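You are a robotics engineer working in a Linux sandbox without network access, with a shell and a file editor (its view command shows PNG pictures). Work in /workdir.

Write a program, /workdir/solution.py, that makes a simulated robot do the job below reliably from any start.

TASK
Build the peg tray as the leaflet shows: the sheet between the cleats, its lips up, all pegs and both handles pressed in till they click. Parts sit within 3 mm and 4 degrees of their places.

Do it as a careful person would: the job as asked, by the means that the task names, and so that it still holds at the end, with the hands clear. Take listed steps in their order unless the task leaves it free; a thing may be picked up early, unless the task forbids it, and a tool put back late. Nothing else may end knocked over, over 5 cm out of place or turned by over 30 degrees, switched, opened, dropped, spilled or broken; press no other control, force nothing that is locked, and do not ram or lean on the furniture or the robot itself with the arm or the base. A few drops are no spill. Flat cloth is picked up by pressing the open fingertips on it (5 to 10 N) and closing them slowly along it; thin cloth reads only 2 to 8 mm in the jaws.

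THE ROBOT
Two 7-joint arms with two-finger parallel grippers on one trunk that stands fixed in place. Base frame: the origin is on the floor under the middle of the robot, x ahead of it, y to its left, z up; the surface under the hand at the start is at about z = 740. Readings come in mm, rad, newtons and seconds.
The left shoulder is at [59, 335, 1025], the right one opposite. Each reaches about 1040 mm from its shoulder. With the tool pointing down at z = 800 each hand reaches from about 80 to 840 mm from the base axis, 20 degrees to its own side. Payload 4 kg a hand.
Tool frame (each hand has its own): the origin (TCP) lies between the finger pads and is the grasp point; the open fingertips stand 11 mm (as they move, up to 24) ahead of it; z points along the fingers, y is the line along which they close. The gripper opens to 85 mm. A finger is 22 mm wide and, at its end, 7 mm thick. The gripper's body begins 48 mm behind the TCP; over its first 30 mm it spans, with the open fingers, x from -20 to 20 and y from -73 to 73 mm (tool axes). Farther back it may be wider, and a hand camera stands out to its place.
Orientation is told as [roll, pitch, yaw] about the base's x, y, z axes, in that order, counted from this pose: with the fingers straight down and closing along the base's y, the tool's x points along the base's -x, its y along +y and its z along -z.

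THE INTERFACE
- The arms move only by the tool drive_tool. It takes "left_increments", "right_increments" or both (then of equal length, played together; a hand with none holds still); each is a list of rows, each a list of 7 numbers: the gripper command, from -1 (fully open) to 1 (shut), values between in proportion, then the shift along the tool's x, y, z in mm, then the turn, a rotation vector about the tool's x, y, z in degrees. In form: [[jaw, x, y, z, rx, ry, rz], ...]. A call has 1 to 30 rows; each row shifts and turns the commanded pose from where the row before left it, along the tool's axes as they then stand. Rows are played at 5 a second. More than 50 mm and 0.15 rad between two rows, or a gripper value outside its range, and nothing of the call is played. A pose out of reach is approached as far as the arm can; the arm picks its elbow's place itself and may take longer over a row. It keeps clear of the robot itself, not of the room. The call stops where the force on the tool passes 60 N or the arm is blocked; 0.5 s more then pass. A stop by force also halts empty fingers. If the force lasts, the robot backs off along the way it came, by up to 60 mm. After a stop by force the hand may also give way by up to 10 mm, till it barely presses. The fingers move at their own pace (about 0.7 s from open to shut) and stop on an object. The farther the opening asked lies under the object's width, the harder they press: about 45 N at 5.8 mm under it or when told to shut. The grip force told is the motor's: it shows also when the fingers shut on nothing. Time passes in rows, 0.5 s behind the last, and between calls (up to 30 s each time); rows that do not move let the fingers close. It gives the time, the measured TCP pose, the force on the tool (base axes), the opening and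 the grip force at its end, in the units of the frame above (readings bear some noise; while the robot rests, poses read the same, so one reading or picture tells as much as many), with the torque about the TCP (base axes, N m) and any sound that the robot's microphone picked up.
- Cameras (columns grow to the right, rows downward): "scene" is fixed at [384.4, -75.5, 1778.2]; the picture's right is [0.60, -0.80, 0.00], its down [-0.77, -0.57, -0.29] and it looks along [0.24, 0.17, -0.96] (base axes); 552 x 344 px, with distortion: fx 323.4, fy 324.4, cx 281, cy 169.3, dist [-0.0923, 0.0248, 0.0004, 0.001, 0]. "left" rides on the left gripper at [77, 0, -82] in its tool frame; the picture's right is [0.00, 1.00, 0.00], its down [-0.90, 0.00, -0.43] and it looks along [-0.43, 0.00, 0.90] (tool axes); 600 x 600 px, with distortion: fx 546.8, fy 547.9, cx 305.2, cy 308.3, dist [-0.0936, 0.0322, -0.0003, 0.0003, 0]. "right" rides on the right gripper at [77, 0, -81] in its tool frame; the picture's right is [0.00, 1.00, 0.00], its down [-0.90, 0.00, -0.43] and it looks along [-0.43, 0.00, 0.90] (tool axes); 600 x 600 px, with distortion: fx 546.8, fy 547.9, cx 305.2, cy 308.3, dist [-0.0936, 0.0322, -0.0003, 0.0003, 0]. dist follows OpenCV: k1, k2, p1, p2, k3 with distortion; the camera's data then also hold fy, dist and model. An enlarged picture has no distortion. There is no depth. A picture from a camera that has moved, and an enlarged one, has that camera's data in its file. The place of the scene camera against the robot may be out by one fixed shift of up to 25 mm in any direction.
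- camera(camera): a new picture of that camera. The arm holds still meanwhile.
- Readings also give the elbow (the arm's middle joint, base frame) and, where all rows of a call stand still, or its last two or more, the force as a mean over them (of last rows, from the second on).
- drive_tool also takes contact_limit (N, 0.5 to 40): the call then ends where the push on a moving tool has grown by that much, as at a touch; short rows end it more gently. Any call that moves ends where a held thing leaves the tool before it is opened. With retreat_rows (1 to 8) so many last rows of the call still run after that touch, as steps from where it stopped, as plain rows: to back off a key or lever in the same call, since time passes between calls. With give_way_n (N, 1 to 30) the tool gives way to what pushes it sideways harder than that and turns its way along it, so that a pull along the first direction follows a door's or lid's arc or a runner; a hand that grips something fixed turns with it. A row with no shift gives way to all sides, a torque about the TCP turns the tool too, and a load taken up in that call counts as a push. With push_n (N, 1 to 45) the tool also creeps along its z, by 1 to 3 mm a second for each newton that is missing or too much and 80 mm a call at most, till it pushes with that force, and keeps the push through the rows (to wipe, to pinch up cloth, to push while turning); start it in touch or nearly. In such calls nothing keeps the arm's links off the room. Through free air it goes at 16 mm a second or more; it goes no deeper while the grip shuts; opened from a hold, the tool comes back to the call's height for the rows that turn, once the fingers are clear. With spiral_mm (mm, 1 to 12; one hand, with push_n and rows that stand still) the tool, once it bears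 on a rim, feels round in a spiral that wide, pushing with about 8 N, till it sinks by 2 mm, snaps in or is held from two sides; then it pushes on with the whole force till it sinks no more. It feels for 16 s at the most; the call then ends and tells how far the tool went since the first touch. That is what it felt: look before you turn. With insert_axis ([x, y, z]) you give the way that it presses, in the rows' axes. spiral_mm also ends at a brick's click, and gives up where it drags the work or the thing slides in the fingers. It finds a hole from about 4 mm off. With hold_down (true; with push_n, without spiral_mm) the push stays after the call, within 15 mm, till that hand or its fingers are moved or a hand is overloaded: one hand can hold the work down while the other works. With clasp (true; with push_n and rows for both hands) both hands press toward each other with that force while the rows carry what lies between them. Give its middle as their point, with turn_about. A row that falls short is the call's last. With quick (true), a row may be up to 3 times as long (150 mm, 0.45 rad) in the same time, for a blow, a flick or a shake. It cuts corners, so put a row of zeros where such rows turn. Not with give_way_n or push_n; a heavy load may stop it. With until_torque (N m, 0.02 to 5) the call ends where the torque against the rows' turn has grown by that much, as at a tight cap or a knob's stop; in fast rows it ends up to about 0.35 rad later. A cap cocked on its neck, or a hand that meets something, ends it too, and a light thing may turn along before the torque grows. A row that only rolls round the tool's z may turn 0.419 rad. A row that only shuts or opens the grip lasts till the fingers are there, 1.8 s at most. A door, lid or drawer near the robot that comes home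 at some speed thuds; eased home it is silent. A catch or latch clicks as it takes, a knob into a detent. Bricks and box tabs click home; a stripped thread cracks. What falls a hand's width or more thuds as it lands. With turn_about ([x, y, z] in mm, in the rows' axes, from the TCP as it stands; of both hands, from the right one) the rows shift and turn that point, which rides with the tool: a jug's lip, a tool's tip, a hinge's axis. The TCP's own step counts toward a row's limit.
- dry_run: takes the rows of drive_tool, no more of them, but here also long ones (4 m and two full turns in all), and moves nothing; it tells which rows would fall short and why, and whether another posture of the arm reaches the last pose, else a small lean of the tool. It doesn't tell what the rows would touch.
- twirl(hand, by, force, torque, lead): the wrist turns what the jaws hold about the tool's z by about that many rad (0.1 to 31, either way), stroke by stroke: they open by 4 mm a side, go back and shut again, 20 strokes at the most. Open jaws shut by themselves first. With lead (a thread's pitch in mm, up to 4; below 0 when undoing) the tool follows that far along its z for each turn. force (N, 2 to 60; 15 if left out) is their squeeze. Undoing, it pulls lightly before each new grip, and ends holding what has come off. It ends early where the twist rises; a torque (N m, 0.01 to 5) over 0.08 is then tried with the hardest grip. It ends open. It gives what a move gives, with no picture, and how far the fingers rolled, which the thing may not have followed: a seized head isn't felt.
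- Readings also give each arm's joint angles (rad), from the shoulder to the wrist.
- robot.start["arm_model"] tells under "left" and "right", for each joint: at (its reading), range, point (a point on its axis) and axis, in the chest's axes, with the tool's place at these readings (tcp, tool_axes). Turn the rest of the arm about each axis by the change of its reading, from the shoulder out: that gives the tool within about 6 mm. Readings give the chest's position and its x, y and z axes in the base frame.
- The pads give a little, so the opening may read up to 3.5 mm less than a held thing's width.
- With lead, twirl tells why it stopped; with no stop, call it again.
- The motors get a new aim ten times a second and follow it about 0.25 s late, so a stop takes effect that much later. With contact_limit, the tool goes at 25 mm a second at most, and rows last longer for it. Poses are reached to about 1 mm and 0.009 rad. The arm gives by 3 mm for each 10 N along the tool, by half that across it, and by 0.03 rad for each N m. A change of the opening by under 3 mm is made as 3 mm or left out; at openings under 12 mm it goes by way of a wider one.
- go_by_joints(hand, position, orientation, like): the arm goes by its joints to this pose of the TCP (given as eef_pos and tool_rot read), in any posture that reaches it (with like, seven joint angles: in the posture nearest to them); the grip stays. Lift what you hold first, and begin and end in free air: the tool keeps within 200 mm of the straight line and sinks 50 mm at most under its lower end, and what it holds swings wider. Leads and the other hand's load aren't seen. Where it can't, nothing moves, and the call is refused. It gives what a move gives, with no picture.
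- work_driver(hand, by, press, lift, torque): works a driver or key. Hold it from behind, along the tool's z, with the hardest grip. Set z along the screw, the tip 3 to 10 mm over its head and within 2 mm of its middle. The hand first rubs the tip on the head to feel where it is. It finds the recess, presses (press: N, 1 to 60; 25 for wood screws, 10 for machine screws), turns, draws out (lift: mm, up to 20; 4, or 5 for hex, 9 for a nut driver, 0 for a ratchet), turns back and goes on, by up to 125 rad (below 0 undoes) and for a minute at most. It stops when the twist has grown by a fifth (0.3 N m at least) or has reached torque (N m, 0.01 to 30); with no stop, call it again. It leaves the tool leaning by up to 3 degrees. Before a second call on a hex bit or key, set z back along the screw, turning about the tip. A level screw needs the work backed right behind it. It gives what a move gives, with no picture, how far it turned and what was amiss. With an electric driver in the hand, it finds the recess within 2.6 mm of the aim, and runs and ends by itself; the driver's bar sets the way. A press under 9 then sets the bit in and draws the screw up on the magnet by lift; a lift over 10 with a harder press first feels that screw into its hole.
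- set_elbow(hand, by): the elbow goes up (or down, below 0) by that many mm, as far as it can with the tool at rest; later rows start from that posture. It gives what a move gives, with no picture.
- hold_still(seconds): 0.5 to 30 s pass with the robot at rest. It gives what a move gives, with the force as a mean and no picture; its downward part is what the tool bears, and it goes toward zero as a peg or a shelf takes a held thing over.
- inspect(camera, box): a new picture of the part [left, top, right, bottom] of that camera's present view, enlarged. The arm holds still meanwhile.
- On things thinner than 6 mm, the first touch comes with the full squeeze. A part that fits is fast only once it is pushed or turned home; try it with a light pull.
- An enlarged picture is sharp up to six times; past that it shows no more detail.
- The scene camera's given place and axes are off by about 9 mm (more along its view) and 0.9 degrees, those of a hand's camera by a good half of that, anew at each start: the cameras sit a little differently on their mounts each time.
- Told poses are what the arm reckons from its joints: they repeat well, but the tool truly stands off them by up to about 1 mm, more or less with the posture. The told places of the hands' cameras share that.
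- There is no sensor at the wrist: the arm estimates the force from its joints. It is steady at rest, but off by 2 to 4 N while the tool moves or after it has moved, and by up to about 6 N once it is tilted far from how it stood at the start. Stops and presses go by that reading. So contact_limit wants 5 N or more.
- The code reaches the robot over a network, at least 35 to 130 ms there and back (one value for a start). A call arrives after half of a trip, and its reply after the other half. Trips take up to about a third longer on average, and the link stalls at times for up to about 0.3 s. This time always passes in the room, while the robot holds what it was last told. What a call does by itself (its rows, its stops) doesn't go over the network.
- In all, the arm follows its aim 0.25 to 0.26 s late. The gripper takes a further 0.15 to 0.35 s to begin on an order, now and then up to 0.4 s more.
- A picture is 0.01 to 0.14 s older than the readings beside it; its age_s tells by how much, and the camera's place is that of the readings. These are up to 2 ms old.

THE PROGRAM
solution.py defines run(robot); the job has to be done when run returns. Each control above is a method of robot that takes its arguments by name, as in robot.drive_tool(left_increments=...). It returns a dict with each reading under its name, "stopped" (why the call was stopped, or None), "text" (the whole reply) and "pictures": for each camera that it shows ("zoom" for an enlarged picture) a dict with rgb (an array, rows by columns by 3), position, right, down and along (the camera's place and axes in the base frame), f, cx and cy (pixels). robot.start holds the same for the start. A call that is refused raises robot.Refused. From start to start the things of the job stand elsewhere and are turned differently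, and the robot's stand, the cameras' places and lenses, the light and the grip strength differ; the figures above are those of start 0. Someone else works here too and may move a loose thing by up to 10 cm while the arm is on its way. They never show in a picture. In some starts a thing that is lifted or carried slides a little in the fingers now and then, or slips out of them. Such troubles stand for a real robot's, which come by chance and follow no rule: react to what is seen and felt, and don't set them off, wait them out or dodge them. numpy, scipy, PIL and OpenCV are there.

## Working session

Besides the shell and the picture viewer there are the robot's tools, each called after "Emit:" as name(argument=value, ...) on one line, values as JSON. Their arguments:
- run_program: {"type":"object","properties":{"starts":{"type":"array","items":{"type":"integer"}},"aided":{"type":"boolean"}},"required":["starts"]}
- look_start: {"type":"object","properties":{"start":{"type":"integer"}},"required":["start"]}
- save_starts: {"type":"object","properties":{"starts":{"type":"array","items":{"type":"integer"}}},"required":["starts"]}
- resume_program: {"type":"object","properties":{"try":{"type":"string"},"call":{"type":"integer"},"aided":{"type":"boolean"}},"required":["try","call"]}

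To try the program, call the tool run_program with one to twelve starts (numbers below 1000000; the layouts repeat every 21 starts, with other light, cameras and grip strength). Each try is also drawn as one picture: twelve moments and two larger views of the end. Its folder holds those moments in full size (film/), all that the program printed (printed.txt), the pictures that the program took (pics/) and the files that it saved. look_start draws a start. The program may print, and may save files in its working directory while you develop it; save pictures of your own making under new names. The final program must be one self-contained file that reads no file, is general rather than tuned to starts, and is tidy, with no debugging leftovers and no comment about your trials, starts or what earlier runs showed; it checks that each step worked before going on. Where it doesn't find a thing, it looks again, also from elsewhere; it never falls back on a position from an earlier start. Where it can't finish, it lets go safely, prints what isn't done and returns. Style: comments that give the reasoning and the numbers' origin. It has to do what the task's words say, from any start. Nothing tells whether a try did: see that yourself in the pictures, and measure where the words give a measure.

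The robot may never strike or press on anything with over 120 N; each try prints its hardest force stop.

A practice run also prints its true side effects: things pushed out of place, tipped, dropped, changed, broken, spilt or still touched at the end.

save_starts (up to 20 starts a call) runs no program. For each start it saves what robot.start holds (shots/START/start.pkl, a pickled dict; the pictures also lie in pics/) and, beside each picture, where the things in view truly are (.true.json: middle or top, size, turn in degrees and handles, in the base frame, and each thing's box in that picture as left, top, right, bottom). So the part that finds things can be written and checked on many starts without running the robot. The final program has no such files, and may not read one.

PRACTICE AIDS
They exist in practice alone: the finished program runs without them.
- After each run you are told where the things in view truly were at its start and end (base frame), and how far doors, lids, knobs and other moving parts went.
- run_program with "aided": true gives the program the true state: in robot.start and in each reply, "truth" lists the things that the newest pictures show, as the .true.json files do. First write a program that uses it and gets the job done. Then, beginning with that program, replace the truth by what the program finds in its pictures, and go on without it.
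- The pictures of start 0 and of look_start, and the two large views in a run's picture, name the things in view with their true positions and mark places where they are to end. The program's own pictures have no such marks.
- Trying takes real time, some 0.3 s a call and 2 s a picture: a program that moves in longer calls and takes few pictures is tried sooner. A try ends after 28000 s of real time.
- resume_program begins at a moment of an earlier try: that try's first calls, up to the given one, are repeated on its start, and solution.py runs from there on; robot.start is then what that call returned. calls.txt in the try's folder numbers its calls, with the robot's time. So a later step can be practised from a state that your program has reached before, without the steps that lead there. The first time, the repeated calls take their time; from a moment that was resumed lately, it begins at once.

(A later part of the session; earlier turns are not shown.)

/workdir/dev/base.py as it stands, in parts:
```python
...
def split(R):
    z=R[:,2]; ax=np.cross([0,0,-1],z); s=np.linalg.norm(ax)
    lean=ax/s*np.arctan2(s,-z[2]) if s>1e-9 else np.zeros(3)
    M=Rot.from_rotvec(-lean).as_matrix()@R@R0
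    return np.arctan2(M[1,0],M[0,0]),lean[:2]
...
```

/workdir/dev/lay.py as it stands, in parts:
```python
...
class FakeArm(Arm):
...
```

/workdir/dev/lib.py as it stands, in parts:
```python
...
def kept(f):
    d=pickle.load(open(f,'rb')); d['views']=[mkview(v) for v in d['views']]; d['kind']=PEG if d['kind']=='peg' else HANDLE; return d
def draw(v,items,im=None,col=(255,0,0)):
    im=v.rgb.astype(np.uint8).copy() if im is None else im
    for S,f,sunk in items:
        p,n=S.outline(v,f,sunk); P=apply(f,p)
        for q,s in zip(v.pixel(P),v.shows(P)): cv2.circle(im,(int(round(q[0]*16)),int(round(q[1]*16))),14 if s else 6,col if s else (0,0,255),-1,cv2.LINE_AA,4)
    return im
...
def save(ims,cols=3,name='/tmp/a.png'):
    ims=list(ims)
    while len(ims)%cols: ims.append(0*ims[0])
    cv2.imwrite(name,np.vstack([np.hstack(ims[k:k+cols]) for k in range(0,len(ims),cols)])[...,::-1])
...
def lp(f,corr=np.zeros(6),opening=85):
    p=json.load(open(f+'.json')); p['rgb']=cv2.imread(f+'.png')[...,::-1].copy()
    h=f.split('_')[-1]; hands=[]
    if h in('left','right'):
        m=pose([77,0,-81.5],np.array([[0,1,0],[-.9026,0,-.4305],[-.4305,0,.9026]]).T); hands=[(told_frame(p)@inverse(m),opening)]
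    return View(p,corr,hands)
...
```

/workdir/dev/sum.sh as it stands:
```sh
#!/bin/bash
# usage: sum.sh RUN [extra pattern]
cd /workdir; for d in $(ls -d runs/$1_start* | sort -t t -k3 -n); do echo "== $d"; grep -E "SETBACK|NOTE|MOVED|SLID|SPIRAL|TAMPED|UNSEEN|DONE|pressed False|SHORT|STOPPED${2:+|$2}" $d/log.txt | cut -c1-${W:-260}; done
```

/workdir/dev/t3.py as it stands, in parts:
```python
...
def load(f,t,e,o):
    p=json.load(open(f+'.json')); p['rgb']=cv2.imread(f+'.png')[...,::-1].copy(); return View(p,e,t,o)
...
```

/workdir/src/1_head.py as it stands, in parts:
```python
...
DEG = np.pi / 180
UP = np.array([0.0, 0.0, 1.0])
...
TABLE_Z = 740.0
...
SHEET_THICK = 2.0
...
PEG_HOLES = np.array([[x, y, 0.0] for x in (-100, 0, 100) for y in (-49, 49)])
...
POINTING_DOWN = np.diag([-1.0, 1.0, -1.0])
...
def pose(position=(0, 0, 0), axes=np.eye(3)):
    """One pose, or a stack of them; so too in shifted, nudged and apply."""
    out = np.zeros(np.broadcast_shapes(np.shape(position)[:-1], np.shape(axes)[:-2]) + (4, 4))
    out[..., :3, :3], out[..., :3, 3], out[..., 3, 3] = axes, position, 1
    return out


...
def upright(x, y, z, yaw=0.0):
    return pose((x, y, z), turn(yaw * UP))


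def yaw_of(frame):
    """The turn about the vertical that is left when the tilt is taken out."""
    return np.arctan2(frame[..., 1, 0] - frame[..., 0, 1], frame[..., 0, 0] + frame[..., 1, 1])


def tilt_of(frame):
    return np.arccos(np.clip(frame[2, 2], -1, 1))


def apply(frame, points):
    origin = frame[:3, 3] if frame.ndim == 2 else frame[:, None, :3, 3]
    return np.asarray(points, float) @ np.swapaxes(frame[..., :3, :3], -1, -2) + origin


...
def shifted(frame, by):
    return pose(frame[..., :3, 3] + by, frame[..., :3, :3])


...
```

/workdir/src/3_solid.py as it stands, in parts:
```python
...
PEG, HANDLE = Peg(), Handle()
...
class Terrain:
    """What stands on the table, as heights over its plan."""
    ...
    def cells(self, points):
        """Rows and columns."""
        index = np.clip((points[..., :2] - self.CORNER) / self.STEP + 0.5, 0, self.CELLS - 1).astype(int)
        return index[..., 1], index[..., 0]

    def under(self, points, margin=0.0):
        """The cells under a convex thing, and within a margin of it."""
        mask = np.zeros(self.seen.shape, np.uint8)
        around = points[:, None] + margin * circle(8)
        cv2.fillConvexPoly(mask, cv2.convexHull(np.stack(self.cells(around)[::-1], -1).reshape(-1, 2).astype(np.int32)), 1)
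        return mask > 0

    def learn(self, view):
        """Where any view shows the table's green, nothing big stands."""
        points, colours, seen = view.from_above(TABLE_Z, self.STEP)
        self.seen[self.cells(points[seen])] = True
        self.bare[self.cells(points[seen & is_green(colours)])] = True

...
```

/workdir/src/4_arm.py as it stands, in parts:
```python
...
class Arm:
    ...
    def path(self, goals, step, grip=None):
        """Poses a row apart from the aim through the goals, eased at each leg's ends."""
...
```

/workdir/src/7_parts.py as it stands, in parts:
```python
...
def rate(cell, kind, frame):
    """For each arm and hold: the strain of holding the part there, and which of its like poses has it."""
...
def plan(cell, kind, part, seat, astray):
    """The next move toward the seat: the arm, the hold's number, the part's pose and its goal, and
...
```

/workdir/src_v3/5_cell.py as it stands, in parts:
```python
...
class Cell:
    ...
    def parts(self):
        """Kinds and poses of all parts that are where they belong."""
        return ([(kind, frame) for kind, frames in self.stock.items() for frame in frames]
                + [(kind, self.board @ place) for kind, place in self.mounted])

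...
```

```bash
cd /workdir; W=200 dev/sum.sh 030 "INDUCED|studied|true-found|PART" | grep -v "true-found.*tilt [0-9.]* [0-9.]* *$" | awk '!seen[$0]++' | head -230
```

```text
== runs/030_start0
PART 5 72 151.70
      NOTE [89 drive_tool 187.5] heard: thud
INDUCED 5 19 <[661.5  51.8 870.5] y149.4 t0.5>
SETBACK part 5 induced 89
studied peg <[593.8 -20.4 753.4] y42.5 t89.9> tilt 90.09 mark 0.77 3
SETBACK part 5 it can't be reached 115
studied peg <[593.8 -20.4 753.2] y39.0 t89.7> tilt 90.27 mark 0.76 3
SETBACK part 5 it can't be reached 137
studied peg <[593.6 -20.4 753. ] y38.0 t89.8> tilt 90.15 mark 0.79 3
SETBACK part 5 it can't be reached 159
studied peg <[593.8 -20.5 753.4] y36.4 t89.7> tilt 90.26 mark 0.75 3
SETBACK part 5 it can't be reached 181
studied peg <[593.9 -20.5 753.2] y40.7 t89.8> tilt 90.22 mark 0.78 3
SETBACK part 5 it can't be reached 203
PART 1 204 594.00
INDUCED 1 15 <[567.6 -47.3 869.7] y143.7 t0.3>
SETBACK part 1 induced 220
studied peg <[593.8 -20.5 753. ] y40.3 t89.8> tilt 90.19 mark 0.77 3
SETBACK part 1 it can't be reached 246
studied peg <[593.8 -20.6 753.1] y40.2 t89.9> tilt 90.10 mark 0.75 3
SETBACK part 1 it can't be reached 268
studied peg <[593.7 -20.5 753.1] y38.5 t89.7> tilt 90.29 mark 0.78 3
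SETBACK part 1 it can't be reached 290
studied peg <[593.7 -20.6 753.3] y38.7 t89.7> tilt 90.31 mark 0.78 3
SETBACK part 1 it can't be reached 312
studied peg <[593.6 -20.4 752.9] y40.7 t89.8> tilt 90.21 mark 0.76 3
SETBACK part 1 it can't be reached 334
PART 6 335 1042.20
INDUCED 1 19 <[733.9 -50.8 900.9] y-179.8 t18.7>
SETBACK part 6 induced 351
studied handle <[488.7 -69.  698.8] y90.2 t17.2> tilt 17.19 mark 0.36 3
   #11 true-found [256.88   3.92  58.01] tilt 0 WRONG
studied handle <[570.6 168.6 715.3] y69.5 t9.4> tilt 9.44 mark 0.49 3
   #12 true-found [ 167.38 -231.27   41.  ] tilt 0 WRONG
studied handle <[ 740.3 -135.9  756. ] y0.1 t0.4> tilt 0.38 mark 0.65 3
studied handle <[574.7 177.7 712.2] y69.5 t7.8> tilt 7.78 mark 0.47 3
   #14 true-found [ 163.31 -241.08   43.97] tilt 0 WRONG
studied handle <[739.9 -65.6 756.2] y0.0 t0.2> tilt 0.21 mark 0.64 3
DONE part 6 1421.40
DONE 1 1421.40 {'go_by_joints': [86, 502.0], 'drive_tool': [208, 448.9], 'camera': [97, 265.7], 'dry_run': [4, 5.6], 'inspect': [50, 75.9], 'hold_still': [11, 80.2]} 511.92
== runs/030_start1
PART 3 66 157.10
INDUCED 10 16 <[616.3 143.3 868.6] y161.4 t0.0>
SETBACK part 3 induced 83
studied peg <[636.7 136.9 771.6] y-85.6 t89.5> tilt 89.46 mark 0.70 3
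studied peg <[ 659.6 -258.9  750.7] y-172.2 t58.5> tilt 58.55 mark 0.90 3
DONE part 3 473.40
PART 0 189 473.40
      NOTE [208 drive_tool 506.1] heard: thud
INDUCED 8 14 <[693.6  61.  869. ] y151.6 t0.2>
SETBACK part 0 induced 208
studied peg <[703.8  -5.7 753.3] y-148.5 t89.9> tilt 89.95 mark 0.81 3
studied peg <[662.  523.5 751.1] y-80.9 t59.0> tilt 58.97 mark 0.82 3
DONE part 0 792.80
PART 6 317 792.80
SETBACK part 6 it isn't where it was 324
studied handle <[ 739.2 -134.7  756. ] y0.1 t0.2> tilt 0.17 mark 0.66 3
studied handle <[ 739.2 -134.6  755.8] y0.1 t0.2> tilt 0.17 mark 0.66 3
studied handle <[739.1 -64.7 756.1] y0.2 t0.1> tilt 0.12 mark 0.62 3
      NOTE [379 drive_tool 1014.4] heard: thud
INDUCED 6 10 <[667.1  39.  899.5] y-171.8 t5.5>
SETBACK part 6 induced 379
studied handle <[709.6 -12.9 746.7] y7.1 t71.9> tilt 71.90 mark 0.71 3
pressed False 10.5/1,0,-2 7.5/2,2,-3 4.2/1,2,-2 1.8/1,1,-2 1.7/-0,1,1 1.5/-1,0,6 1.2/-0,1,8 at <[-0.4 -0.2  1.2] y-0.1 t0.7>
TAMPED left <[674.6  36.1 829.3] y-115.9 t10.0> True 12.6/-0,1,2 9.7/0,1,2 6.9/0,-0,2 3.8/-1,2,2 1.2/-1,2,1 1.0/-1,1,5 0.8/0,2,9 0.7/-1,1,12 0.6/-1,1,14 -0.2/-2,1,17*
DONE part 6 1219.60
DONE 3 1219.60 {'go_by_joints': [56, 315.2], 'drive_tool': [290, 670.4], 'camera': [64, 99.2], 'dry_run': [9, 52.9], 'inspect': [39, 54.0], 'hold_still': [6, 40.7]} 325.06
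== runs/030_start2
PART 0 69 148.30
INDUCED 8 15 <[627.8  61.2 868.9] y151.6 t0.3>
SETBACK part 0 induced 86
studied peg <[661.8  44.8 760.1] y96.5 t21.7> tilt 158.31 mark 0.86 3
studied peg <[653.6 523.3 758. ] y-142.0 t53.0> tilt 127.03 mark 0.83 3
studied peg <[663.6 497.8 751.5] y-127.2 t57.2> tilt 57.18 mark 0.85 3
DONE part 0 565.80
PART 1 235 565.80
INDUCED 12 19 <[621.8 155.5 870.3] y162.6 t0.3>
SETBACK part 1 induced 254
studied peg <[ 640.9 -121.6  751.8] y85.1 t56.8> tilt 56.82 mark 0.86 3
studied peg <[ 666.2 -308.9  752. ] y117.4 t56.8> tilt 56.76 mark 0.87 3
watched 2 mark 0.69 in seat <[ 0.5  1.  27.1] y-0.2 t3.1> slid <[-0.6  0.9  0.3] y0.0 t3.1> SLID
DONE part 1 875.30
PART 6 358 875.30
INDUCED 13 19 <[568.8 143.3 899.4] y-98.6 t5.3>
SETBACK part 6 induced 376
      NOTE [378 drive_tool 911.0] heard: thud
studied handle <[ 471.9 -252.4  781. ] y-90.1 t2.3> tilt 177.70 mark 0.37 3
   #8 true-found [267.49  67.82  13.01] tilt 0 WRONG
studied handle <[ 487.3 -101.   698.9] y90.0 t17.1> tilt 17.08 mark 0.37 3
   #9 true-found [258.24 -84.    57.91] tilt 0 WRONG
studied handle <[618.3 269.4 718.8] y1.0 t1.0> tilt 1.01 mark 0.37 3
   #10 true-found [ 121.88 -454.64   37.21] tilt 0 WRONG
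studied handle <[ 438.2 -282.9  704.3] y49.8 t21.5> tilt 21.50 mark 0.21 3
   #11 true-found [300.   104.59  52.98] tilt 0 WRONG
studied handle <[647.6 302.  732.3] y0.6 t39.3> tilt 39.28 mark 0.38 3
   #12 true-found [  92.31 -474.94   28.  ] tilt 0 WRONG
SETBACK part 6 it isn't to be seen 433
studied handle <[ 473.6 -255.   697. ] y90.0 t1.5> tilt 1.51 mark 0.35 3
   #13 true-found [265.93  69.95  58.99] tilt 0 WRONG
studied handle <[463.  118.1 781.7] y-90.2 t16.4> tilt 163.55 mark 0.35 3
   #14 true-found [ 271.63 -303.11   11.55] tilt 0 WRONG
studied handle <[618.4 269.3 719. ] y1.0 t1.1> tilt 1.12 mark 0.37 3
   #15 true-found [ 121.75 -454.6    37.02] tilt 0 WRONG
studied handle <[661.7 271.6 719.3] y0.8 t0.9> tilt 0.91 mark 0.36 3
   #16 true-found [  78.24 -456.26   36.75] tilt 0 WRONG
studied handle <[ 433.9 -288.7  697. ] y48.5 t18.5> tilt 18.50 mark 0.22 3
   #17 true-found [301.85 107.98  60.02] tilt 0 WRONG
SETBACK part 6 it isn't to be seen 485
studied handle <[ 473.3 -252.5  697.8] y90.0 t2.0> tilt 2.01 mark 0.36 3
   #18 true-found [266.07  67.42  58.24] tilt 0 WRONG
studied handle <[487.6 124.8 697.5] y89.9 t16.2> tilt 16.23 mark 0.35 3
   #19 true-found [ 257.69 -309.68   59.21] tilt 0 WRONG
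studied handle <[618.3 269.1 718.5] y1.0 t1.2> tilt 1.21 mark 0.37 3
   #20 true-found [ 121.85 -454.41   37.51] tilt 0 WRONG
studied handle <[ 435.3 -286.9  712.8] y44.5 t22.0> tilt 22.00 mark 0.22 3
   #21 true-found [303.61 108.91  44.57] tilt 0 WRONG
studied handle <[656.8 242.1 796. ] y-179.3 t47.3> tilt 132.74 mark 0.37 3
   #22 true-found [  83.3  -441.     -8.14] tilt 0 WRONG
SETBACK part 6 it isn't to be seen 538
studied handle <[ 471.7 -252.4  780.1] y-90.1 t2.0> tilt 177.97 mark 0.39 3
   #23 true-found [267.67  67.4   13.89] tilt 0 WRONG
studied handle <[487.9 118.8 697.8] y89.9 t16.5> tilt 16.51 mark 0.35 3
   #24 true-found [ 257.45 -303.63   59.  ] tilt 0 WRONG
studied handle <[618.4 268.9 719. ] y1.0 t1.9> tilt 1.86 mark 0.36 3
   #25 true-found [ 121.82 -454.45   37.05] tilt 0 WRONG
studied handle <[ 438.8 -286.   707.6] y50.6 t22.5> tilt 22.55 mark 0.22 3
   #26 true-found [299.88 108.21  49.88] tilt 0 WRONG
studied handle <[647.8 301.9 732.4] y0.7 t39.5> tilt 39.53 mark 0.37 3
   #27 true-found [  92.13 -474.86   27.96] tilt 0 WRONG
SETBACK part 6 it isn't to be seen 591
studied handle <[ 472.2 -251.6  783.6] y-90.0 t3.2> tilt 176.84 mark 0.36 3
   #28 true-found [266.8   66.51  10.42] tilt 0 WRONG
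studied handle <[463.  117.9 781.6] y-90.1 t16.2> tilt 163.82 mark 0.36 3
   #29 true-found [ 271.66 -303.05   11.62] tilt 0 WRONG
studied handle <[ 441.2 -287.7  711.6] y44.7 t17.0> tilt 16.95 mark 0.21 3
   #30 true-found [300.8  107.92  45.26] tilt 0 WRONG
studied handle <[618.2 269.4 718.9] y1.0 t0.9> tilt 0.89 mark 0.37 3
   #31 true-found [ 121.94 -454.66   37.1 ] tilt 0 WRONG
studied handle <[653.8 274.7 722.2] y0.6 t0.8> tilt 0.83 mark 0.36 3
   #32 true-found [  86.28 -459.45   33.78] tilt 0 WRONG
SETBACK part 6 it isn't to be seen 644
DONE 2 1915.10 {'go_by_joints': [121, 700.8], 'drive_tool': [317, 731.3], 'camera': [87, 176.3], 'dry_run': [8, 68.0], 'inspect': [102, 138.0], 'hold_still': [10, 76.8]} 717.25
== runs/030_start3
PART 2 76 162.60
INDUCED 1 19 <[612.3 -39.8 869.6] y149.3 t0.3>
SETBACK part 2 induced 93
studied peg <[604.3 -54.7 764.3] y-141.1 t20.3> tilt 20.28 mark 0.86 3
DONE part 2 359.00
PART 0 156 359.00
      NOTE [175 drive_tool 390.9] heard: thud
INDUCED 7 20 <[667.1  59.9 869.9] y147.2 t9.6>
SETBACK part 0 induced 175
      NOTE [177 drive_tool 392.1] heard: thud
studied peg <[ 570.1 -170.6  742. ] y-12.0 t87.2> tilt 92.76 mark 0.32 3
   #3 true-found [-18.56  22.45  19.19] tilt 0 WRONG
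studied peg <[ 739.4 -154.9  749.8] y122.4 t49.8> tilt 49.77 mark 0.28 3
   #4 true-found [-132.95    4.68    8.95] tilt 0 WRONG
studied peg <[435.2 -13.5 760.1] y162.6 t65.1> tilt 65.10 mark 0.18 3
   #5 true-found [122.77 -87.57  -0.62] tilt 0 WRONG
studied peg <[605.  -97.6 763.6] y-87.7 t66.6> tilt 113.44 mark 0.46 3
   #6 true-found [-0.25  0.83 -1.25] tilt 0 WRONG
studied peg <[591.4 -28.5 741.9] y-162.1 t87.3> tilt 92.69 mark 0.28 3
   #7 true-found [ 17.03 -70.84  19.31] tilt 0 WRONG
SETBACK part 0 it isn't to be seen 228
studied peg <[ 570.  -170.5  742.1] y15.0 t87.1> tilt 92.93 mark 0.30 3
   #8 true-found [-18.52  22.39  19.03] tilt 0 WRONG
studied peg <[ 741.9 -155.6  747. ] y45.0 t47.4> tilt 47.37 mark 0.28 3
   #9 true-found [-138.68    5.76   11.63] tilt 0 WRONG
studied peg <[591.4 -28.6 742.1] y-158.2 t89.1> tilt 90.94 mark 0.30 3
   #10 true-found [ 17.09 -70.83  18.97] tilt 0 WRONG
studied peg <[560.5 182.3 751.9] y179.5 t85.4> tilt 94.64 mark 0.29 3
   #11 true-found [143.98 109.51  10.39] tilt 1 WRONG
studied peg <[ 468.1 -242.6  742.4] y176.8 t18.5> tilt 161.49 mark 0.23 3
   #12 true-found [87.94 94.28 21.91] tilt 0 WRONG
SETBACK part 0 it isn't to be seen 280
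studied peg <[ 569.6 -170.3  742. ] y13.0 t85.5> tilt 94.54 mark 0.31 3
   #13 true-found [-18.11  22.24  19.25] tilt 0 WRONG
studied peg <[ 728.3 -163.7  760. ] y-0.6 t87.3> tilt 92.73 mark 0.27 3
   #14 true-found [-126.81   15.89    1.19] tilt 0 WRONG
studied peg <[463.1 122.  737.5] y-36.4 t52.9> tilt 52.90 mark 0.23 3
   #15 true-found [  89.72 -220.23   21.35] tilt 0 WRONG
studied peg <[591.1 -29.5 743.3] y-166.1 t89.1> tilt 90.86 mark 0.28 3
   #16 true-found [ 17.34 -69.7   17.77] tilt 0 WRONG
studied peg <[470.4   3.6 741.4] y119.3 t67.2> tilt 67.23 mark 0.20 3
   #17 true-found [  86.23 -106.36   18.29] tilt 0 WRONG
SETBACK part 0 it isn't to be seen 333
studied peg <[ 569.9 -172.7  744.6] y-11.4 t88.9> tilt 91.15 mark 0.29 3
   #18 true-found [-18.37  24.58  16.44] tilt 0 WRONG
studied peg <[ 747.8 -153.7  749.5] y-173.4 t83.0> tilt 97.02 mark 0.29 3
   #19 true-found [-139.36    5.87   11.96] tilt 0 WRONG
studied peg <[591.4 -29.5 743.6] y-175.3 t87.6> tilt 92.38 mark 0.28 3
   #20 true-found [ 17.05 -69.81  17.51] tilt 0 WRONG
studied peg <[ 469.3 -246.3  743.6] y133.1 t50.7> tilt 129.32 mark 0.21 3
   #21 true-found [87.34 96.17 19.61] tilt 0 WRONG
studied peg <[560.6 182.4 751.9] y177.8 t85.4> tilt 94.57 mark 0.28 3
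   #22 true-found [143.87 109.39  10.37] tilt 1 WRONG
SETBACK part 0 it isn't to be seen 384
studied peg <[ 570.4 -170.4  742.9] y12.3 t82.3> tilt 97.70 mark 0.30 3
   #23 true-found [-18.89  22.09  18.52] tilt 0 WRONG
studied peg <[ 741.9 -155.5  748.5] y42.2 t51.4> tilt 51.36 mark 0.28 3
   #24 true-found [-138.87    5.57   10.34] tilt 0 WRONG
studied peg <[591.3 -28.5 742. ] y-159.0 t86.4> tilt 93.58 mark 0.29 3
   #25 true-found [ 17.16 -70.88  19.17] tilt 0 WRONG
studied peg <[732.1 -37.  761.4] y-2.0 t87.7> tilt 92.27 mark 0.25 3
   #26 true-found [-130.61  -62.82   -0.22] tilt 0 WRONG
studied peg <[560.5 182.9 752.3] y179.5 t85.8> tilt 94.17 mark 0.29 3
   #27 true-found [144.03 108.94   9.91] tilt 1 WRONG
SETBACK part 0 it isn't to be seen 435
PART 6 436 1250.10
      NOTE [453 drive_tool 1292.1] heard: thud
INDUCED 9 18 <[607.7 151.4 900.3] y-127.6 t14.1>
SETBACK part 6 induced 453
studied handle <[667.1 -19.4 746.4] y178.4 t87.7> tilt 92.26 mark 0.71 3
SETBACK part 6 it can't be reached 478
studied handle <[666.9 -19.6 746.2] y178.4 t87.9> tilt 92.08 mark 0.72 3
SETBACK part 6 it can't be reached 499
studied handle <[667.  -19.6 746.2] y178.5 t88.0> tilt 92.04 mark 0.70 3
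SETBACK part 6 it can't be reached 520
studied handle <[666.9 -19.9 746.3] y178.4 t87.8> tilt 92.17 mark 0.72 3
SETBACK part 6 it can't be reached 541
studied handle <[667.  -19.9 746.1] y178.4 t87.6> tilt 92.40 mark 0.71 3
SETBACK part 6 it can't be reached 562
DONE 1 1693.50 {'go_by_joints': [109, 698.0], 'drive_tool': [241, 728.4], 'camera': [99, 202.5], 'dry_run': [4, 16.1], 'inspect': [99, 135.0], 'hold_still': [11, 94.4]} 580.55
== runs/030_start4
SETBACK sheet the jaws shut to 0.0 mm instead of 2.0 38
      MOVED [39] facing sheet [792. 478. 749.] [758. 519. 749.] -2.00
PART 5 90 181.30
INDUCED 13 18 <[639.1 220.3 871. ] y171.3 t0.3>
SETBACK part 5 induced 107
```

```bash
cd /workdir; for s in 4 5 6 7; do echo == $s; grep -E "SETBACK|NOTE|MOVED|SLID|SPIRAL|TAMPED|UNSEEN|DONE|pressed False|SHORT|STOPPED|INDUCED|studied|PART|NOT-COULD|refit" runs/030_start$s/log.txt | awk '!/studied/ || $(NF-1)>0.5' | uniq | cut -c1-150 | awk '/NOT-COULD/{n++; if(n>3) next} {print}' ; done; grep -A2 -B3 "isn't where" runs/030_start1/log.txt | cut -c1-200
```

```text
== 4
SETBACK sheet the jaws shut to 0.0 mm instead of 2.0 38
      MOVED [39] facing sheet [792. 478. 749.] [758. 519. 749.] -2.00
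PART 5 90 181.30
refit <[ 604.6 -102.2  758. ] y-177.0 t0.0> 0.95
INDUCED 13 18 <[639.1 220.3 871. ] y171.3 t0.3>
SETBACK part 5 induced 107
studied peg <[614.9  66.4 771.3] y71.1 t88.1> tilt 88.09 mark 0.74 3
refit <[614.8  66.7 771.3] y71.1 t88.1> 0.65
studied peg <[659.4 457.9 751.1] y170.2 t58.8> tilt 58.78 mark 0.78 3
refit <[659.2 457.9 751.1] y-179.8 t58.8> 0.88
DONE part 5 483.90
PART 3 207 483.90
SETBACK part 3 it can't be reached 209
SETBACK part 3 it can't be reached 210
SETBACK part 3 it can't be reached 211
SETBACK part 3 it can't be reached 212
SETBACK part 3 it can't be reached 213
SETBACK part 3 it can't be reached 214
PART 6 215 488.80
refit <[ 572.3 -166.6  756. ] y92.3 t0.0> 0.20
SETBACK part 6 it isn't where it was 221
SETBACK part 6 it isn't to be seen 270
SETBACK part 6 it isn't to be seen 319
SETBACK part 6 it isn't to be seen 368
SETBACK part 6 it isn't to be seen 417
SETBACK part 6 it isn't to be seen 466
DONE 1 1525.80 {'go_by_joints': [80, 363.4], 'drive_tool': [209, 734.8], 'camera': [80, 185.4], 'dry_run': [4, 22.9], 'inspect': [87, 126.7], 'hold_st
== 5
PART 1 65 143.60
refit <[ 604.9 -153.   758. ] y141.2 t0.0> 0.94
INDUCED 3 19 <[638.3 -86.5 870.2] y141.3 t5.2>
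SETBACK part 1 induced 81
studied peg <[ 604.5 -153.9  758.3] y-0.3 t5.3> tilt 5.25 mark 0.83 3
refit <[ 604.9 -154.   758.3] y139.7 t5.3> 0.93
watched 2 mark 0.62 in seat <[ 0.9  0.6 27.4] y0.1 t5.6> slid <[0.6 0.5 0.1] y0.0 t5.6> SLID
DONE part 1 352.30
PART 4 148 352.30
refit <[ 555.2 -153.   758. ] y140.2 t0.0> 0.94
INDUCED 14 18 <[767.9  94.9 870. ] y158.4 t9.8>
SETBACK part 4 induced 167
studied peg <[ 649.9 -165.1  753.7] y169.8 t89.8> tilt 90.16 mark 0.85 3
refit <[ 650.2 -165.3  753.7] y159.8 t89.8> 0.90
studied peg <[720.5 423.4 751.5] y-165.7 t58.9> tilt 58.91 mark 0.85 3
refit <[720.2 423.4 751.5] y174.3 t58.9> 0.89
DONE part 4 665.10
PART 6 276 665.10
refit <[ 739.8 -165.9  756. ] y179.9 t0.0> 0.69
      NOTE [294 drive_tool 704.0] heard: thud
INDUCED 9 18 <[591.1  39.  899.2] y-122.1 t0.3>
SETBACK part 6 induced 294
studied handle <[612.2 -54.4 745.9] y-176.3 t85.9> tilt 94.06 mark 0.61 3
refit <[612.2 -54.9 748.2] y-175.4 t85.9> 0.53
pressed False 11.8/0,1,-1 9.3/2,2,1 8.8/0,2,5 8.7/-3,3,11 at <[-0.1  0.1  8.7] y0.4 t0.8>
pressed False 10.5/2,2,0 8.8/1,1,4 8.8/0,-2,9 at <[0.3 0.9 8.8] y-0.2 t0.5>
      NOTE [410 drive_tool 923.8] stopped in row 2 (left hand): it sank and bears again, or is held from two sides; the commanded pose is now the meas
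   SPIRAL l 923.80 <[498.6  97.5 781.6] y-1.2 t45.7> aim-err [0. 0. 0.] F [1.5, 0.7, 2.1] o 9.50 ['the left tool went since the first touch: [2.3, 0.9
pressed False 10.3/0,2,0 8.8/0,1,3 8.6/-1,1,7 8.5/-3,2,13 -0.4/-1,2,7 -0.3/-2,2,12 at <[-0.6  2.3 -0.3] y-0.2 t0.1>
TAMPED right <[518.3 148.2 829.3] y-43.5 t10.0> True 13.6/0,-1,1 10.1/1,-1,0 7.2/-0,-1,2 4.3/1,-1,2 1.0/1,-2,2 0.9/-1,-3,6 0.7/-0,-2,8 0.5/0,-2,10 0.3
DONE part 6 971.40
DONE 3 971.40 {'go_by_joints': [75, 288.5], 'drive_tool': [271, 601.6], 'camera': [52, 82.2], 'dry_run': [7, 41.0], 'inspect': [29, 41.4], 'hold_still
== 6
SETBACK sheet the sheet doesn't lie between the cleats 70
PART 3 105 209.70
refit <[604.6 -51.7 758. ] y143.7 t0.0> 0.95
      NOTE [122 drive_tool 245.5] heard: thud, thud
INDUCED 9 14 <[651.2 121.3 870.2] y163.4 t0.2>
SETBACK part 3 induced 122
SETBACK part 3 it isn't to be seen 178
SETBACK part 3 it isn't to be seen 229
SETBACK part 3 it isn't to be seen 280
SETBACK part 3 it isn't to be seen 331
SETBACK part 3 it isn't to be seen 382
PART 0 383 1120.40
refit <[554.6 -51.6 758. ] y140.9 t0.0> 0.95
      NOTE [400 drive_tool 1161.1] heard: thud
INDUCED 6 18 <[660.5  13.2 870.2] y141.0 t10.2>
SETBACK part 0 induced 400
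      NOTE [402 drive_tool 1162.3] heard: thud, thud
SETBACK part 0 it isn't to be seen 454
SETBACK part 0 it isn't to be seen 505
SETBACK part 0 it isn't to be seen 556
SETBACK part 0 it isn't to be seen 607
SETBACK part 0 it isn't to be seen 658
PART 6 659 2003.40
refit <[739.2 -65.1 756. ] y180.0 t0.0> 0.64
INDUCED 1 18 <[729.3 -53.  900.7] y-178.1 t17.7>
SETBACK part 6 induced 676
studied handle <[739.3 -66.2 758.1] y-0.3 t14.1> tilt 14.10 mark 0.60 3
refit <[738.7 -65.5 758.1] y0.2 t14.1> 0.61
DONE CAP
== 7
PART 2 68 145.90
refit <[605.   -1.6 758. ] y146.0 t0.0> 0.95
INDUCED 1 18 <[611.4   8.9 870.1] y146.0 t0.3>
SETBACK part 2 induced 82
studied peg <[610.4  -3.3 770.1] y165.1 t84.6> tilt 84.58 mark 0.88 3
refit <[610.3  -3.1 770.1] y165.1 t84.6> 0.91
studied peg <[655.9 582.6 753.4] y172.2 t89.7> tilt 89.66 mark 0.85 3
refit <[655.8 582.5 753.4] y172.2 t89.7> 0.87
studied peg <[660.3 579.7 751.1] y166.2 t58.3> tilt 58.29 mark 0.86 3
refit <[660.2 579.8 751.1] y176.2 t58.3> 0.89
DONE part 2 567.70
PART 0 225 567.70
refit <[555.2  -1.5 758. ] y143.2 t0.0> 0.95
INDUCED 8 19 <[686.9 113.6 868.7] y148.8 t9.6>
SETBACK part 0 induced 241
studied peg <[724.2 114.1 753. ] y-81.1 t89.8> tilt 89.82 mark 0.79 3
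refit <[724.4 114.  753. ] y98.9 t89.8> 0.87
      NOTE [282 drive_tool 714.0] stopped in row 5 (left hand): the held thing left the tool; the commanded pose is now the measured one
SETBACK part 0 it slipped out of the jaws 282
studied peg <[721.9 686.  759.9] y-0.8 t21.3> tilt 158.66 mark 0.90 3
refit <[722.  685.8 759.9] y129.2 t21.3> 0.93
studied peg <[659.4 579.  757.4] y177.6 t54.1> tilt 125.92 mark 0.85 3
refit <[659.3 578.8 758. ] y-172.4 t54.1> 0.86
studied peg <[659.3 577.6 751.1] y172.4 t58.8> tilt 58.78 mark 0.85 3
refit <[659.5 577.4 751.1] y-177.6 t58.8> 0.88
DONE part 0 1170.00
PART 6 452 1170.00
refit <[740.1 -14.5 756. ] y0.1 t0.0> 0.69
INDUCED 1 17 <[720.9   1.4 902.8] y-176.9 t11.5>
SETBACK part 6 induced 471
studied handle <[743.3 -12.8 761.3] y-174.6 t89.7> tilt 90.26 mark 0.58 3
studied handle <[739.4 -83.3 755.9] y0.2 t0.2> tilt 0.19 mark 0.62 3
SETBACK part 6 it can't be reached 527
studied handle <[743.  -12.9 762.1] y-175.1 t88.7> tilt 91.27 mark 0.61 3
SETBACK part 6 it can't be reached 549
studied handle <[743.1 -12.9 761.4] y-174.8 t89.9> tilt 90.15 mark 0.58 3
SETBACK part 6 it can't be reached 571
studied handle <[742.9 -12.9 762.2] y-175.0 t89.0> tilt 90.99 mark 0.58 3
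SETBACK part 6 it can't be reached 593
studied handle <[743.  -12.7 761.9] y-175.0 t88.9> tilt 91.06 mark 0.60 3
SETBACK part 6 it can't be reached 615
DONE 2 1818.20 {'go_by_joints': [95, 647.8], 'drive_tool': [334, 761.6], 'camera': [97, 150.7], 'dry_run': [10, 89.4], 'inspect': [68, 91.8], 'hold_st
PART 6 317 792.80
plan right stop 0 cost 0.70 true True hold <[-6.1  0.  53.9] y-180.0 t6.0> pick <[732.3 -62.6 809.9] y177.1 t6.0> put <[666.5  36.9 809.9] y-171.6 t6.0> goal tilt 0.00
refit <[736.9 -61.8 756. ] y-3.7 t0.0> 0.42
SETBACK part 6 it isn't where it was 324
hints 1.001381 [ 730.7  -121.18] 0.9679034 [ 735.39 -140.05] 0.9158622 [747.33 -62.45] 0.88899904 [554.42 225.47] 0.856543 [564.37 145.83] 0.83396834 [548.45 261.3 ]
   view right heading -42 <[633.5 -33.3 923.2] y-42.3 t8.6> [0.202, 1.089, -1.119, 0.88, 1.072, 1.587, 1.436] 863.10
```

```bash
cd /workdir; export OMP_NUM_THREADS=1 OPENBLAS_NUM_THREADS=1; ls runs/030_start0/*.pkl runs/030_start3/*.pkl runs/030_start7/*.pkl | grep stray | tr '\n' ' ' | sed 's/runs\/030_//g'; cat > /tmp/x.py <<'E'
exec(open('/workdir/dev/lib.py').read())
ims=[]
for f in ['runs/030_start0/stray01.pkl',sorted(glob.glob('runs/030_start3/stray*.pkl'))[-1],sorted(glob.glob('runs/030_start7/stray*.pkl'))[-1]]:
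    d=kept(f)
    for v in d['views']: ims.append(cv2.resize(draw(v,[(d['kind'],d['frame'],False)]),(500,500)))
save(ims,3)
E
python3 /tmp/x.py; grep found runs/030_start4/log.txt | head -1 | cut -c1-400;  grep "^found" runs/030_start*/log.txt | sed 's/.*\(<[^<]*<[^<]*\)$/\1/'
```

```text
start0/stray01.pkl start0/stray02.pkl start0/stray03.pkl start0/stray04.pkl start0/stray05.pkl start0/stray06.pkl start0/stray07.pkl start0/stray08.pkl start0/stray09.pkl start0/stray10.pkl start0/stray11.pkl start0/stray12.pkl start0/stray13.pkl start0/stray14.pkl start0/stray15.pkl start3/stray01.pkl start3/stray03.pkl start3/stray04.pkl start3/stray05.pkl start3/stray06.pkl start3/stray07.pkl start3/stray08.pkl start3/stray09.pkl start3/stray10.pkl start3/stray11.pkl start3/stray12.pkl start3/stray13.pkl start3/stray14.pkl start3/stray15.pkl start3/stray16.pkl start3/stray17.pkl start3/stray18.pkl start3/stray19.pkl start3/stray20.pkl start3/stray21.pkl start3/stray22.pkl start3/stray23.pkl start3/stray24.pkl start3/stray25.pkl start3/stray26.pkl start3/stray27.pkl start3/stray28.pkl start3/stray29.pkl start3/stray30.pkl start3/stray31.pkl start3/stray32.pkl start7/stray01.pkl start7/stray02.pkl start7/stray03.pkl start7/stray05.pkl start7/stray06.pkl start7/stray07.pkl start7/stray08.pkl start7/stray09.pkl start7/stray10.pkl start7/stray12.pkl start7/stray13.pkl start7/stray14.pkl start7/stray15.pkl start7/stray16.pkl start7/stray17.pkl start7/stray18.pkl start7/stray19.pkl start7/stray20.pkl found <[ 603.8 -103.1  758. ] y3.0 t0.0> <[ 553.8 -103.1  758. ] y1.7 t0.0> <[ 603.9 -151.1  758. ] y-1.2 t0.0> <[ 553.7 -151.2  758. ] y0.4 t0.0> <[ 603.8 -199.   758. ] y1.1 t0.0> <[ 553.8 -199.1  758. ] y-0.5 t0.0> <[ 570.1 -166.8  756. ] y92.9 t0.0> <[ 501.1 -135.6  756. ] y89.9 t0.0>
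<[740.8 -66.5 756. ] y1.0 t0.0> <[ 739.7 -135.7  756. ] y0.3 t0.0>
<[738.3 -62.9 756. ] y177.1 t0.0> <[ 738.8 -134.6  756. ] y0.1 t0.0>
<[ 738.6 -115.8  756. ] y-0.2 t0.0> <[ 738.7 -186.1  756. ] y0.1 t0.0>
<[739.7 -65.2 756. ] y-0.1 t0.0> <[ 740.  -135.6  756. ] y-0.0 t0.0>
<[ 570.1 -166.8  756. ] y92.9 t0.0> <[ 501.1 -135.6  756. ] y89.9 t0.0>
<[ 739. -166.  756.] y-0.2 t0.0> <[ 739.2 -236.5  756. ] y-0.2 t0.0>
<[739.1 -65.6 756. ] y0.1 t0.0> <[ 738.8 -135.4  756. ] y0.0 t0.0>
<[739.2 -13.6 756. ] y0.4 t0.0> <[739.6 -83.2 756. ] y0.4 t0.0>
```

View /tmp/a.png

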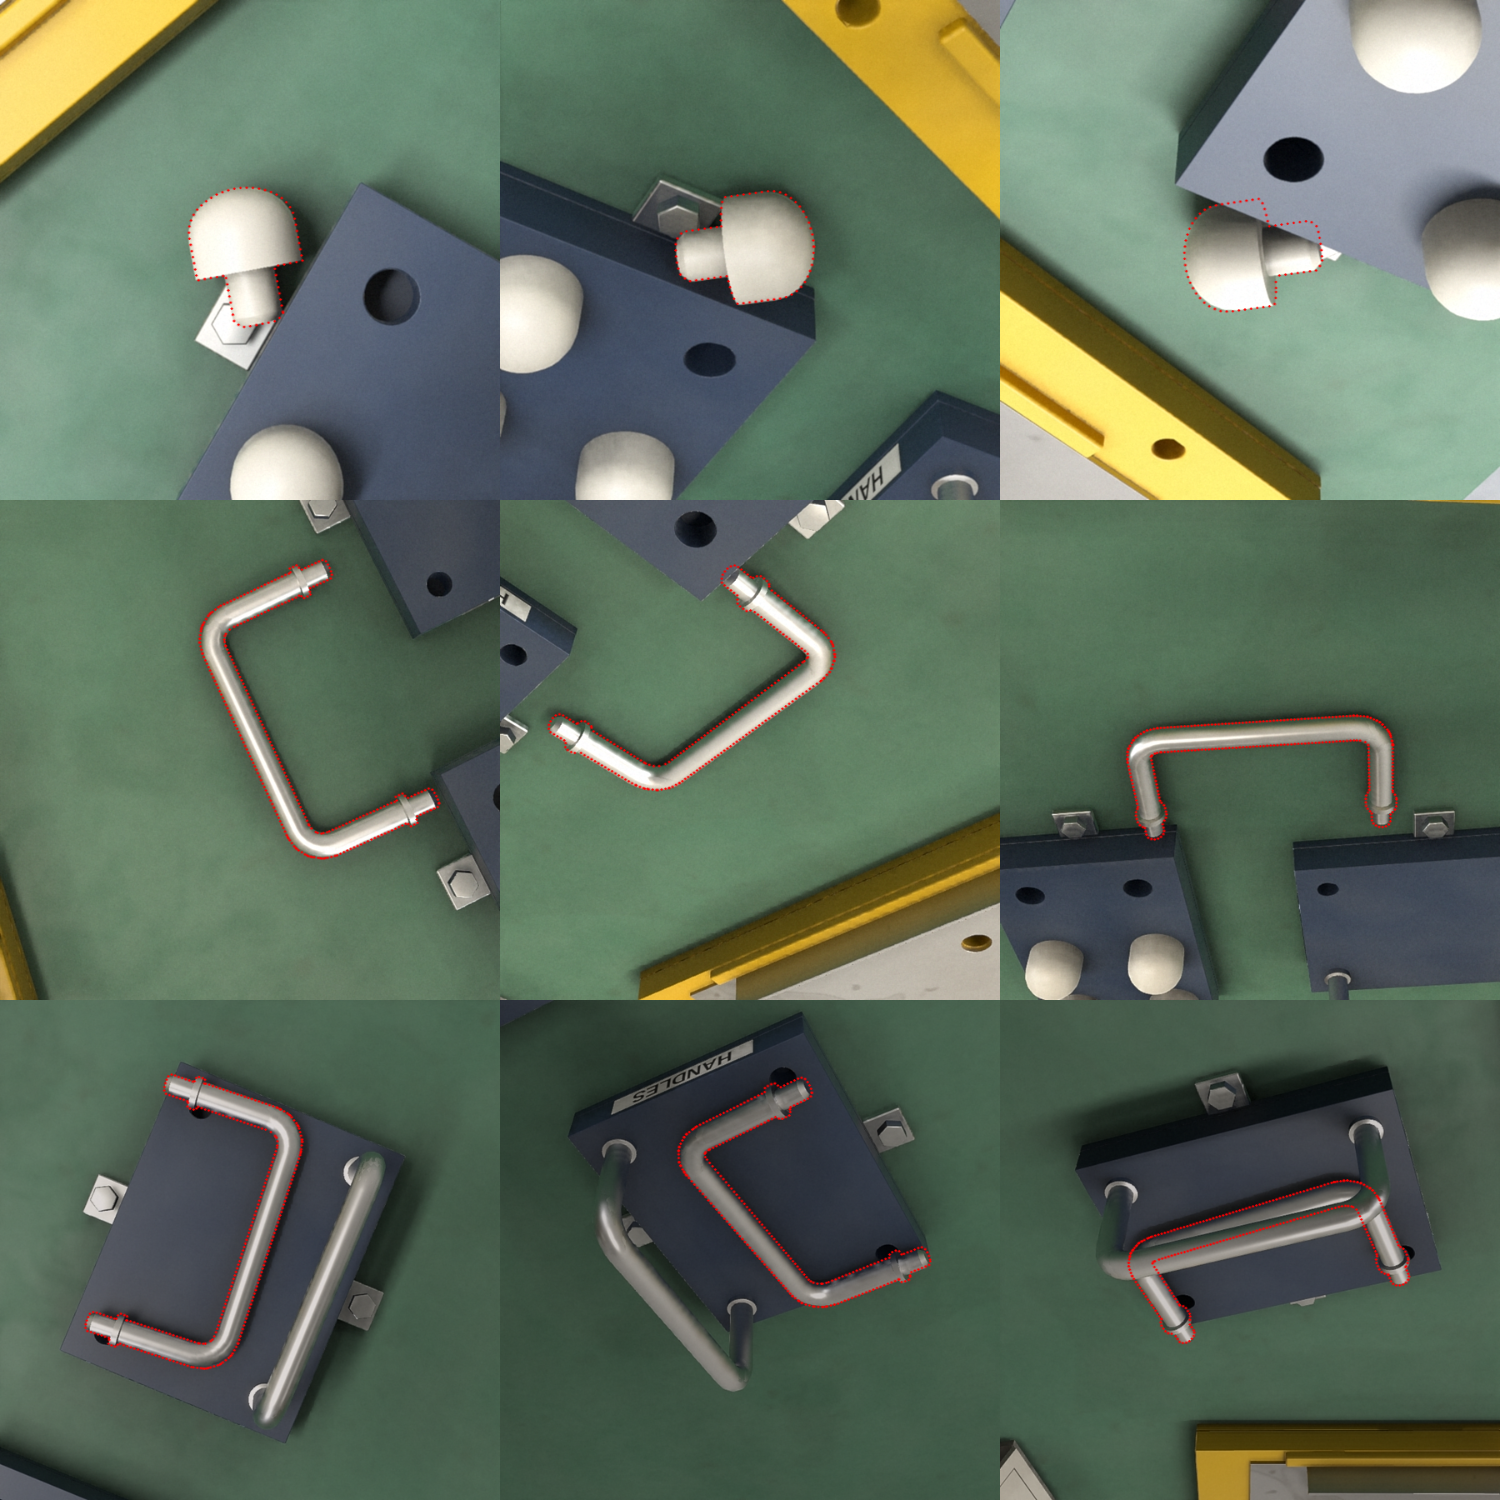

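```bash
cd /workdir; export OMP_NUM_THREADS=1 OPENBLAS_NUM_THREADS=1; cat dev/state.py; ls runs/030_start3/pics | head -40 | tr '\n' ' '; ls runs/030_start3 | grep -v stray; grep -E "^(found|calibrated)" runs/030_start3/log.txt | cut -c1-500; cat dev/lay.py; python3 - <<'E'
import json
print(json.dumps(json.load(open('/workdir/shots/3/pics/000_scene.true.json')))[:1500])
E
```

```text
import sys,pickle,numpy as np
# prints a resume() helper with the state of a run baked in
st=pickle.load(open(sys.argv[1]+'/state.pkl','rb'))
print("STATE=",[np.asarray(s).tolist() for s in st])
print('''
def resume(robot):
    board,lm,rm,le,re=[np.array(s) for s in STATE[:5]]
    r=robot.hold_still(seconds=0.5)
    r['pictures']={n:robot.camera(camera=n)['pictures'][n] for n in ('left','right')}
    robot.start=r
    c=Cell(robot); c.board=board
    c.left.mount_error,c.right.mount_error=le,re
    c.left.aim_checks=c.right.aim_checks=1
    return c
''')
000_left.json 000_left.png 000_right.json 000_right.png 000_scene.json 000_scene.png 005_right.json 005_right.png 007_right.json 007_right.png 010_right.json 010_right.png 012_right.json 012_right.png 015_right.json 015_right.png 017_right.json 017_right.png 020_right.json 020_right.png 022_right.json 022_right.png 026_left.json 026_left.png 029_left.json 029_left.png 031_left.json 031_left.png 034_left.json 034_left.png 036_left.json 036_left.png 039_left.json 039_left.png 043_left.json 043_left.png 058_right.json 058_right.png 062_right.json 062_right.png calls.txt
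film
film.png
log.txt
pics
printed.txt
solution.py
state.pkl
watch02.pkl
calibrated right [-0.11  3.1  -1.96] [0.33 0.47 0.09] slip 0.68 rms 0.08 [10, 10, 9, 10, 5] <[693.8 243.7 756. ] y170.4 t0.0>
calibrated left [-0.94 -4.2  -8.25] [ 0.22 -0.64 -0.21] slip 0.74 rms 0.07 [10, 9, 8, 9, 4] <[693.8 244.  756. ] y170.6 t0.0>
found <[605.3 -52.9 758. ] y-0.9 t0.0> <[555.3 -52.7 758. ] y-4.4 t0.0> <[ 605.2 -100.8  758. ] y1.5 t0.0> <[ 555.2 -100.8  758. ] y-2.3 t0.0> <[ 605.1 -148.8  758. ] y-0.0 t0.0> <[ 555.2 -148.7  758. ] y-0.3 t0.0> <[739.7 -65.2 756. ] y-0.1 t0.0> <[ 740.  -135.6  756. ] y-0.0 t0.0>
exec(open('/workdir/dev/lib.py').read())
def layouts():
    out=[]
    for s in range(20):
        th={}
        for f in glob.glob(f'/workdir/shots/{s}/pics/*.true.json'):
            for t in json.load(open(f))['things']: th[(t['name'],tuple(t['centre']))]=t
        g=lambda n:[t for t in th.values() if n in t['name']]
        out.append(dict(board=g('board'),sheet=g('sheet'),pegs=g('peg'),handles=g('handle')))
    return out
class FakeArm(Arm):
    def __init__(s,n): s.name=n; s.shoulder=SHOULDER[n]; s.side=1 if n=='left' else -1
{"time_s": 0.0, "things": [{"name": "tray board", "centre": [693.0, 244.0, 750.0], "size": [336.0, 210.0, 20.0], "yaw": 170.0, "tilt": 0, "foot_top_z": [740.0, 760.0], "box": [224, 143, 286, 245]}, {"name": "facing sheet", "centre": [705.0, 599.0, 749.0], "size": [280.0, 190.0, 18.0], "yaw": -128.0, "tilt": 0, "foot_top_z": [740.0, 758.0], "box": [116, 190, 213, 265]}, {"name": "locating peg", "centre": [555.0, -52.0, 761.0], "size": [26.0, 26.0, 33.0], "yaw": -90.0, "tilt": 0, "foot_top_z": [745.0, 778.0], "box": [353, 190, 361, 199]}, {"name": "locating peg", "centre": [555.0, -100.0, 761.0], "size": [26.0, 26.0, 33.0], "yaw": -90.0, "tilt": 0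, "foot_top_z": [745.0, 778.0], "box": [365, 185, 373, 193]}, {"name": "locating peg", "centre": [555.0, -148.0, 761.0], "size": [26.0, 26.0, 33.0], "yaw": -90.0, "tilt": 0, "foot_top_z": [745.0, 778.0], "box": [377, 180, 386, 188]}, {"name": "locating peg", "centre": [605.0, -52.0, 761.0], "size": [26.0, 26.0, 33.0], "yaw": -90.0, "tilt": 0, "foot_top_z": [745.0, 778.0], "box": [346, 178, 354, 186]}, {"name": "locating peg", "centre": [605.0, -100.0, 761.0], "size": [26.0, 26.0, 33.0], "yaw": -90.0, "tilt": 0, "foot_top_z": [745.0, 778.0], "box": [359, 173, 367, 181]}, {"name": "locating peg", "centre": [605.0, -148.0, 761.0], "size": [26.0, 26.0, 33.0], "yaw": -90.0, "tilt": 0, "foot_top_z": [745.0, 778.0], "box": [371, 168, 379, 176]}, {"name": "carrying handle", "centre": [740.0, -65.0, 775.0], "size": [13.0, 113.0, 60.0], "yaw": -
```

```bash
cd /workdir; export OMP_NUM_THREADS=1 OPENBLAS_NUM_THREADS=1; cat > dev/fake.py <<'E'
exec(open('/workdir/dev/lay.py').read())
import re
FakeArm.could=lambda s,*a: True
def dbg(*a):
    def f(x):
        if isinstance(x,np.ndarray) and x.shape==(4,4):
            return '<%s y%.1f t%.1f>'%(np.round(x[:3,3],1),yaw_of(x[:3,:3]@POINTING_DOWN if x[2,2]<0 else x)/DEG,min(tilt_of(x),np.pi-tilt_of(x))/DEG)
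        return '%.2f'%x if isinstance(x,float) else str(x)
    if VERBOSE: print(*map(f,a))
VERBOSE=True
class Fake(Cell):
    def __init__(c,run):
        d='/workdir/runs/'+run; board,lm,rm,le,re_=pickle.load(open(d+'/state.pkl','rb'))
        c.arms=c.left,c.right=FakeArm('left'),FakeArm('right'); c.board=board; c.terrain=Terrain(); c.mounted=[]
        for a in c.arms: a.cell=c
        L=[l for l in open(d+'/log.txt') if l.startswith('found')][0]
        F=[upright(*map(float,m[0].split()),float(m[1])*DEG) for m in re.findall(r'<\[([^\]]*)\] y(\S+)',L)]
        c.stock={PEG:F[:6],HANDLE:F[6:]}
        first=[int(l.split()[2]) for l in open(d+'/log.txt') if l.startswith('PART')][0]
        for f in sorted(glob.glob(d+'/pics/*.json')):
            h=f[:-5].split('_')[-1]; n=int(os.path.basename(f).split('_')[0])
            if h in('left','right') and n>=first-8:
                p=json.load(open(f))
                if p['along'][2]<-0.97 and p['position'][2]>1120: c.terrain.learn(lp(f[:-5],le if h=='left' else re_))
        for kind,frames in c.stock.items(): c.terrain.stands|=c.terrain.under(apply(np.array(frames),kind.points).reshape(-1,3),36)
        c.stands_place=np.mean(F,0)[:3,3]
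        c.terrain.draw(c.board,c.parts())
    def picture(c,extra=None):
        t=c.terrain; im=np.clip((t.height-TABLE_Z)*4+60,0,255).astype(np.uint8); im=np.dstack([im]*3); im[~t.seen]=(0,0,90); im[t.barred,0]=160
        if extra is not None: im[t.cells(extra)]=(0,255,0)
        return np.ascontiguousarray(im.transpose(1,0,2)[::-1,::-1])
def seats(kind): return [pose(h+SHEET_THICK*UP) for h in PEG_HOLES] if kind is PEG else [upright(e*157,0,0,np.pi/2) for e in(1,-1)]
E
cat > /tmp/x.py <<'E'
exec(open('/workdir/dev/fake.py').read())
ims=[]
for run,f in (('030_start0','stray01'),('030_start3','stray32'),('030_start7','stray20')):
    c=Fake(run); d=pickle.load(open(f'/workdir/runs/{run}/{f}.pkl','rb')); kind=PEG if d['kind']=='peg' else HANDLE; part=d['frame']
    c.stock[kind].pop(0); c.terrain.draw(c.board,c.parts())
    part=shifted(part,max(TABLE_Z-apply(part,kind.points)[:,2].min(),0)*UP)
    ims.append(cv2.resize(c.picture(apply(part,kind.points))[:,200:700],None,fx=2,fy=2,interpolation=0))
    t=time.time(); taken=rate(c,kind,part)[0]; print(run,'taken',np.isfinite(taken).sum(1),np.isfinite(taken[:,kind.true]).sum(1),time.time()-t)
    for s in seats(kind)[:2]:
        print(' seat',(c.board@s)[:3,3],np.isfinite(rate(c,kind,c.board@s)[0]).sum(1))
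        try: plan(c,kind,part,c.board@s,True)
        except Setback as e: print(' ',e)
save(ims,2)
E
python3 /tmp/x.py
```

```text
030_start0 taken [0 0] [0 0] 0.1626434326171875
 seat [692.55  75.07 758.  ] [45 20]
  it can't be reached
 seat [600.84 109.61 758.  ] [45 45]
  it can't be reached
030_start3 taken [58 58] [58 58] 0.0738370418548584
 seat [538.85 269.57 756.  ] [4516 3168]
  it can't be reached
 seat [848.66 218.45 756.  ] [2688  351]
  it can't be reached
030_start7 taken [0 2] [0 2] 0.050122737884521484
 seat [548.76 295.28 756.  ] [4568 2053]
  it can't be reached
 seat [847.96 200.01 756.  ] [2684  534]
  it can't be reached
```

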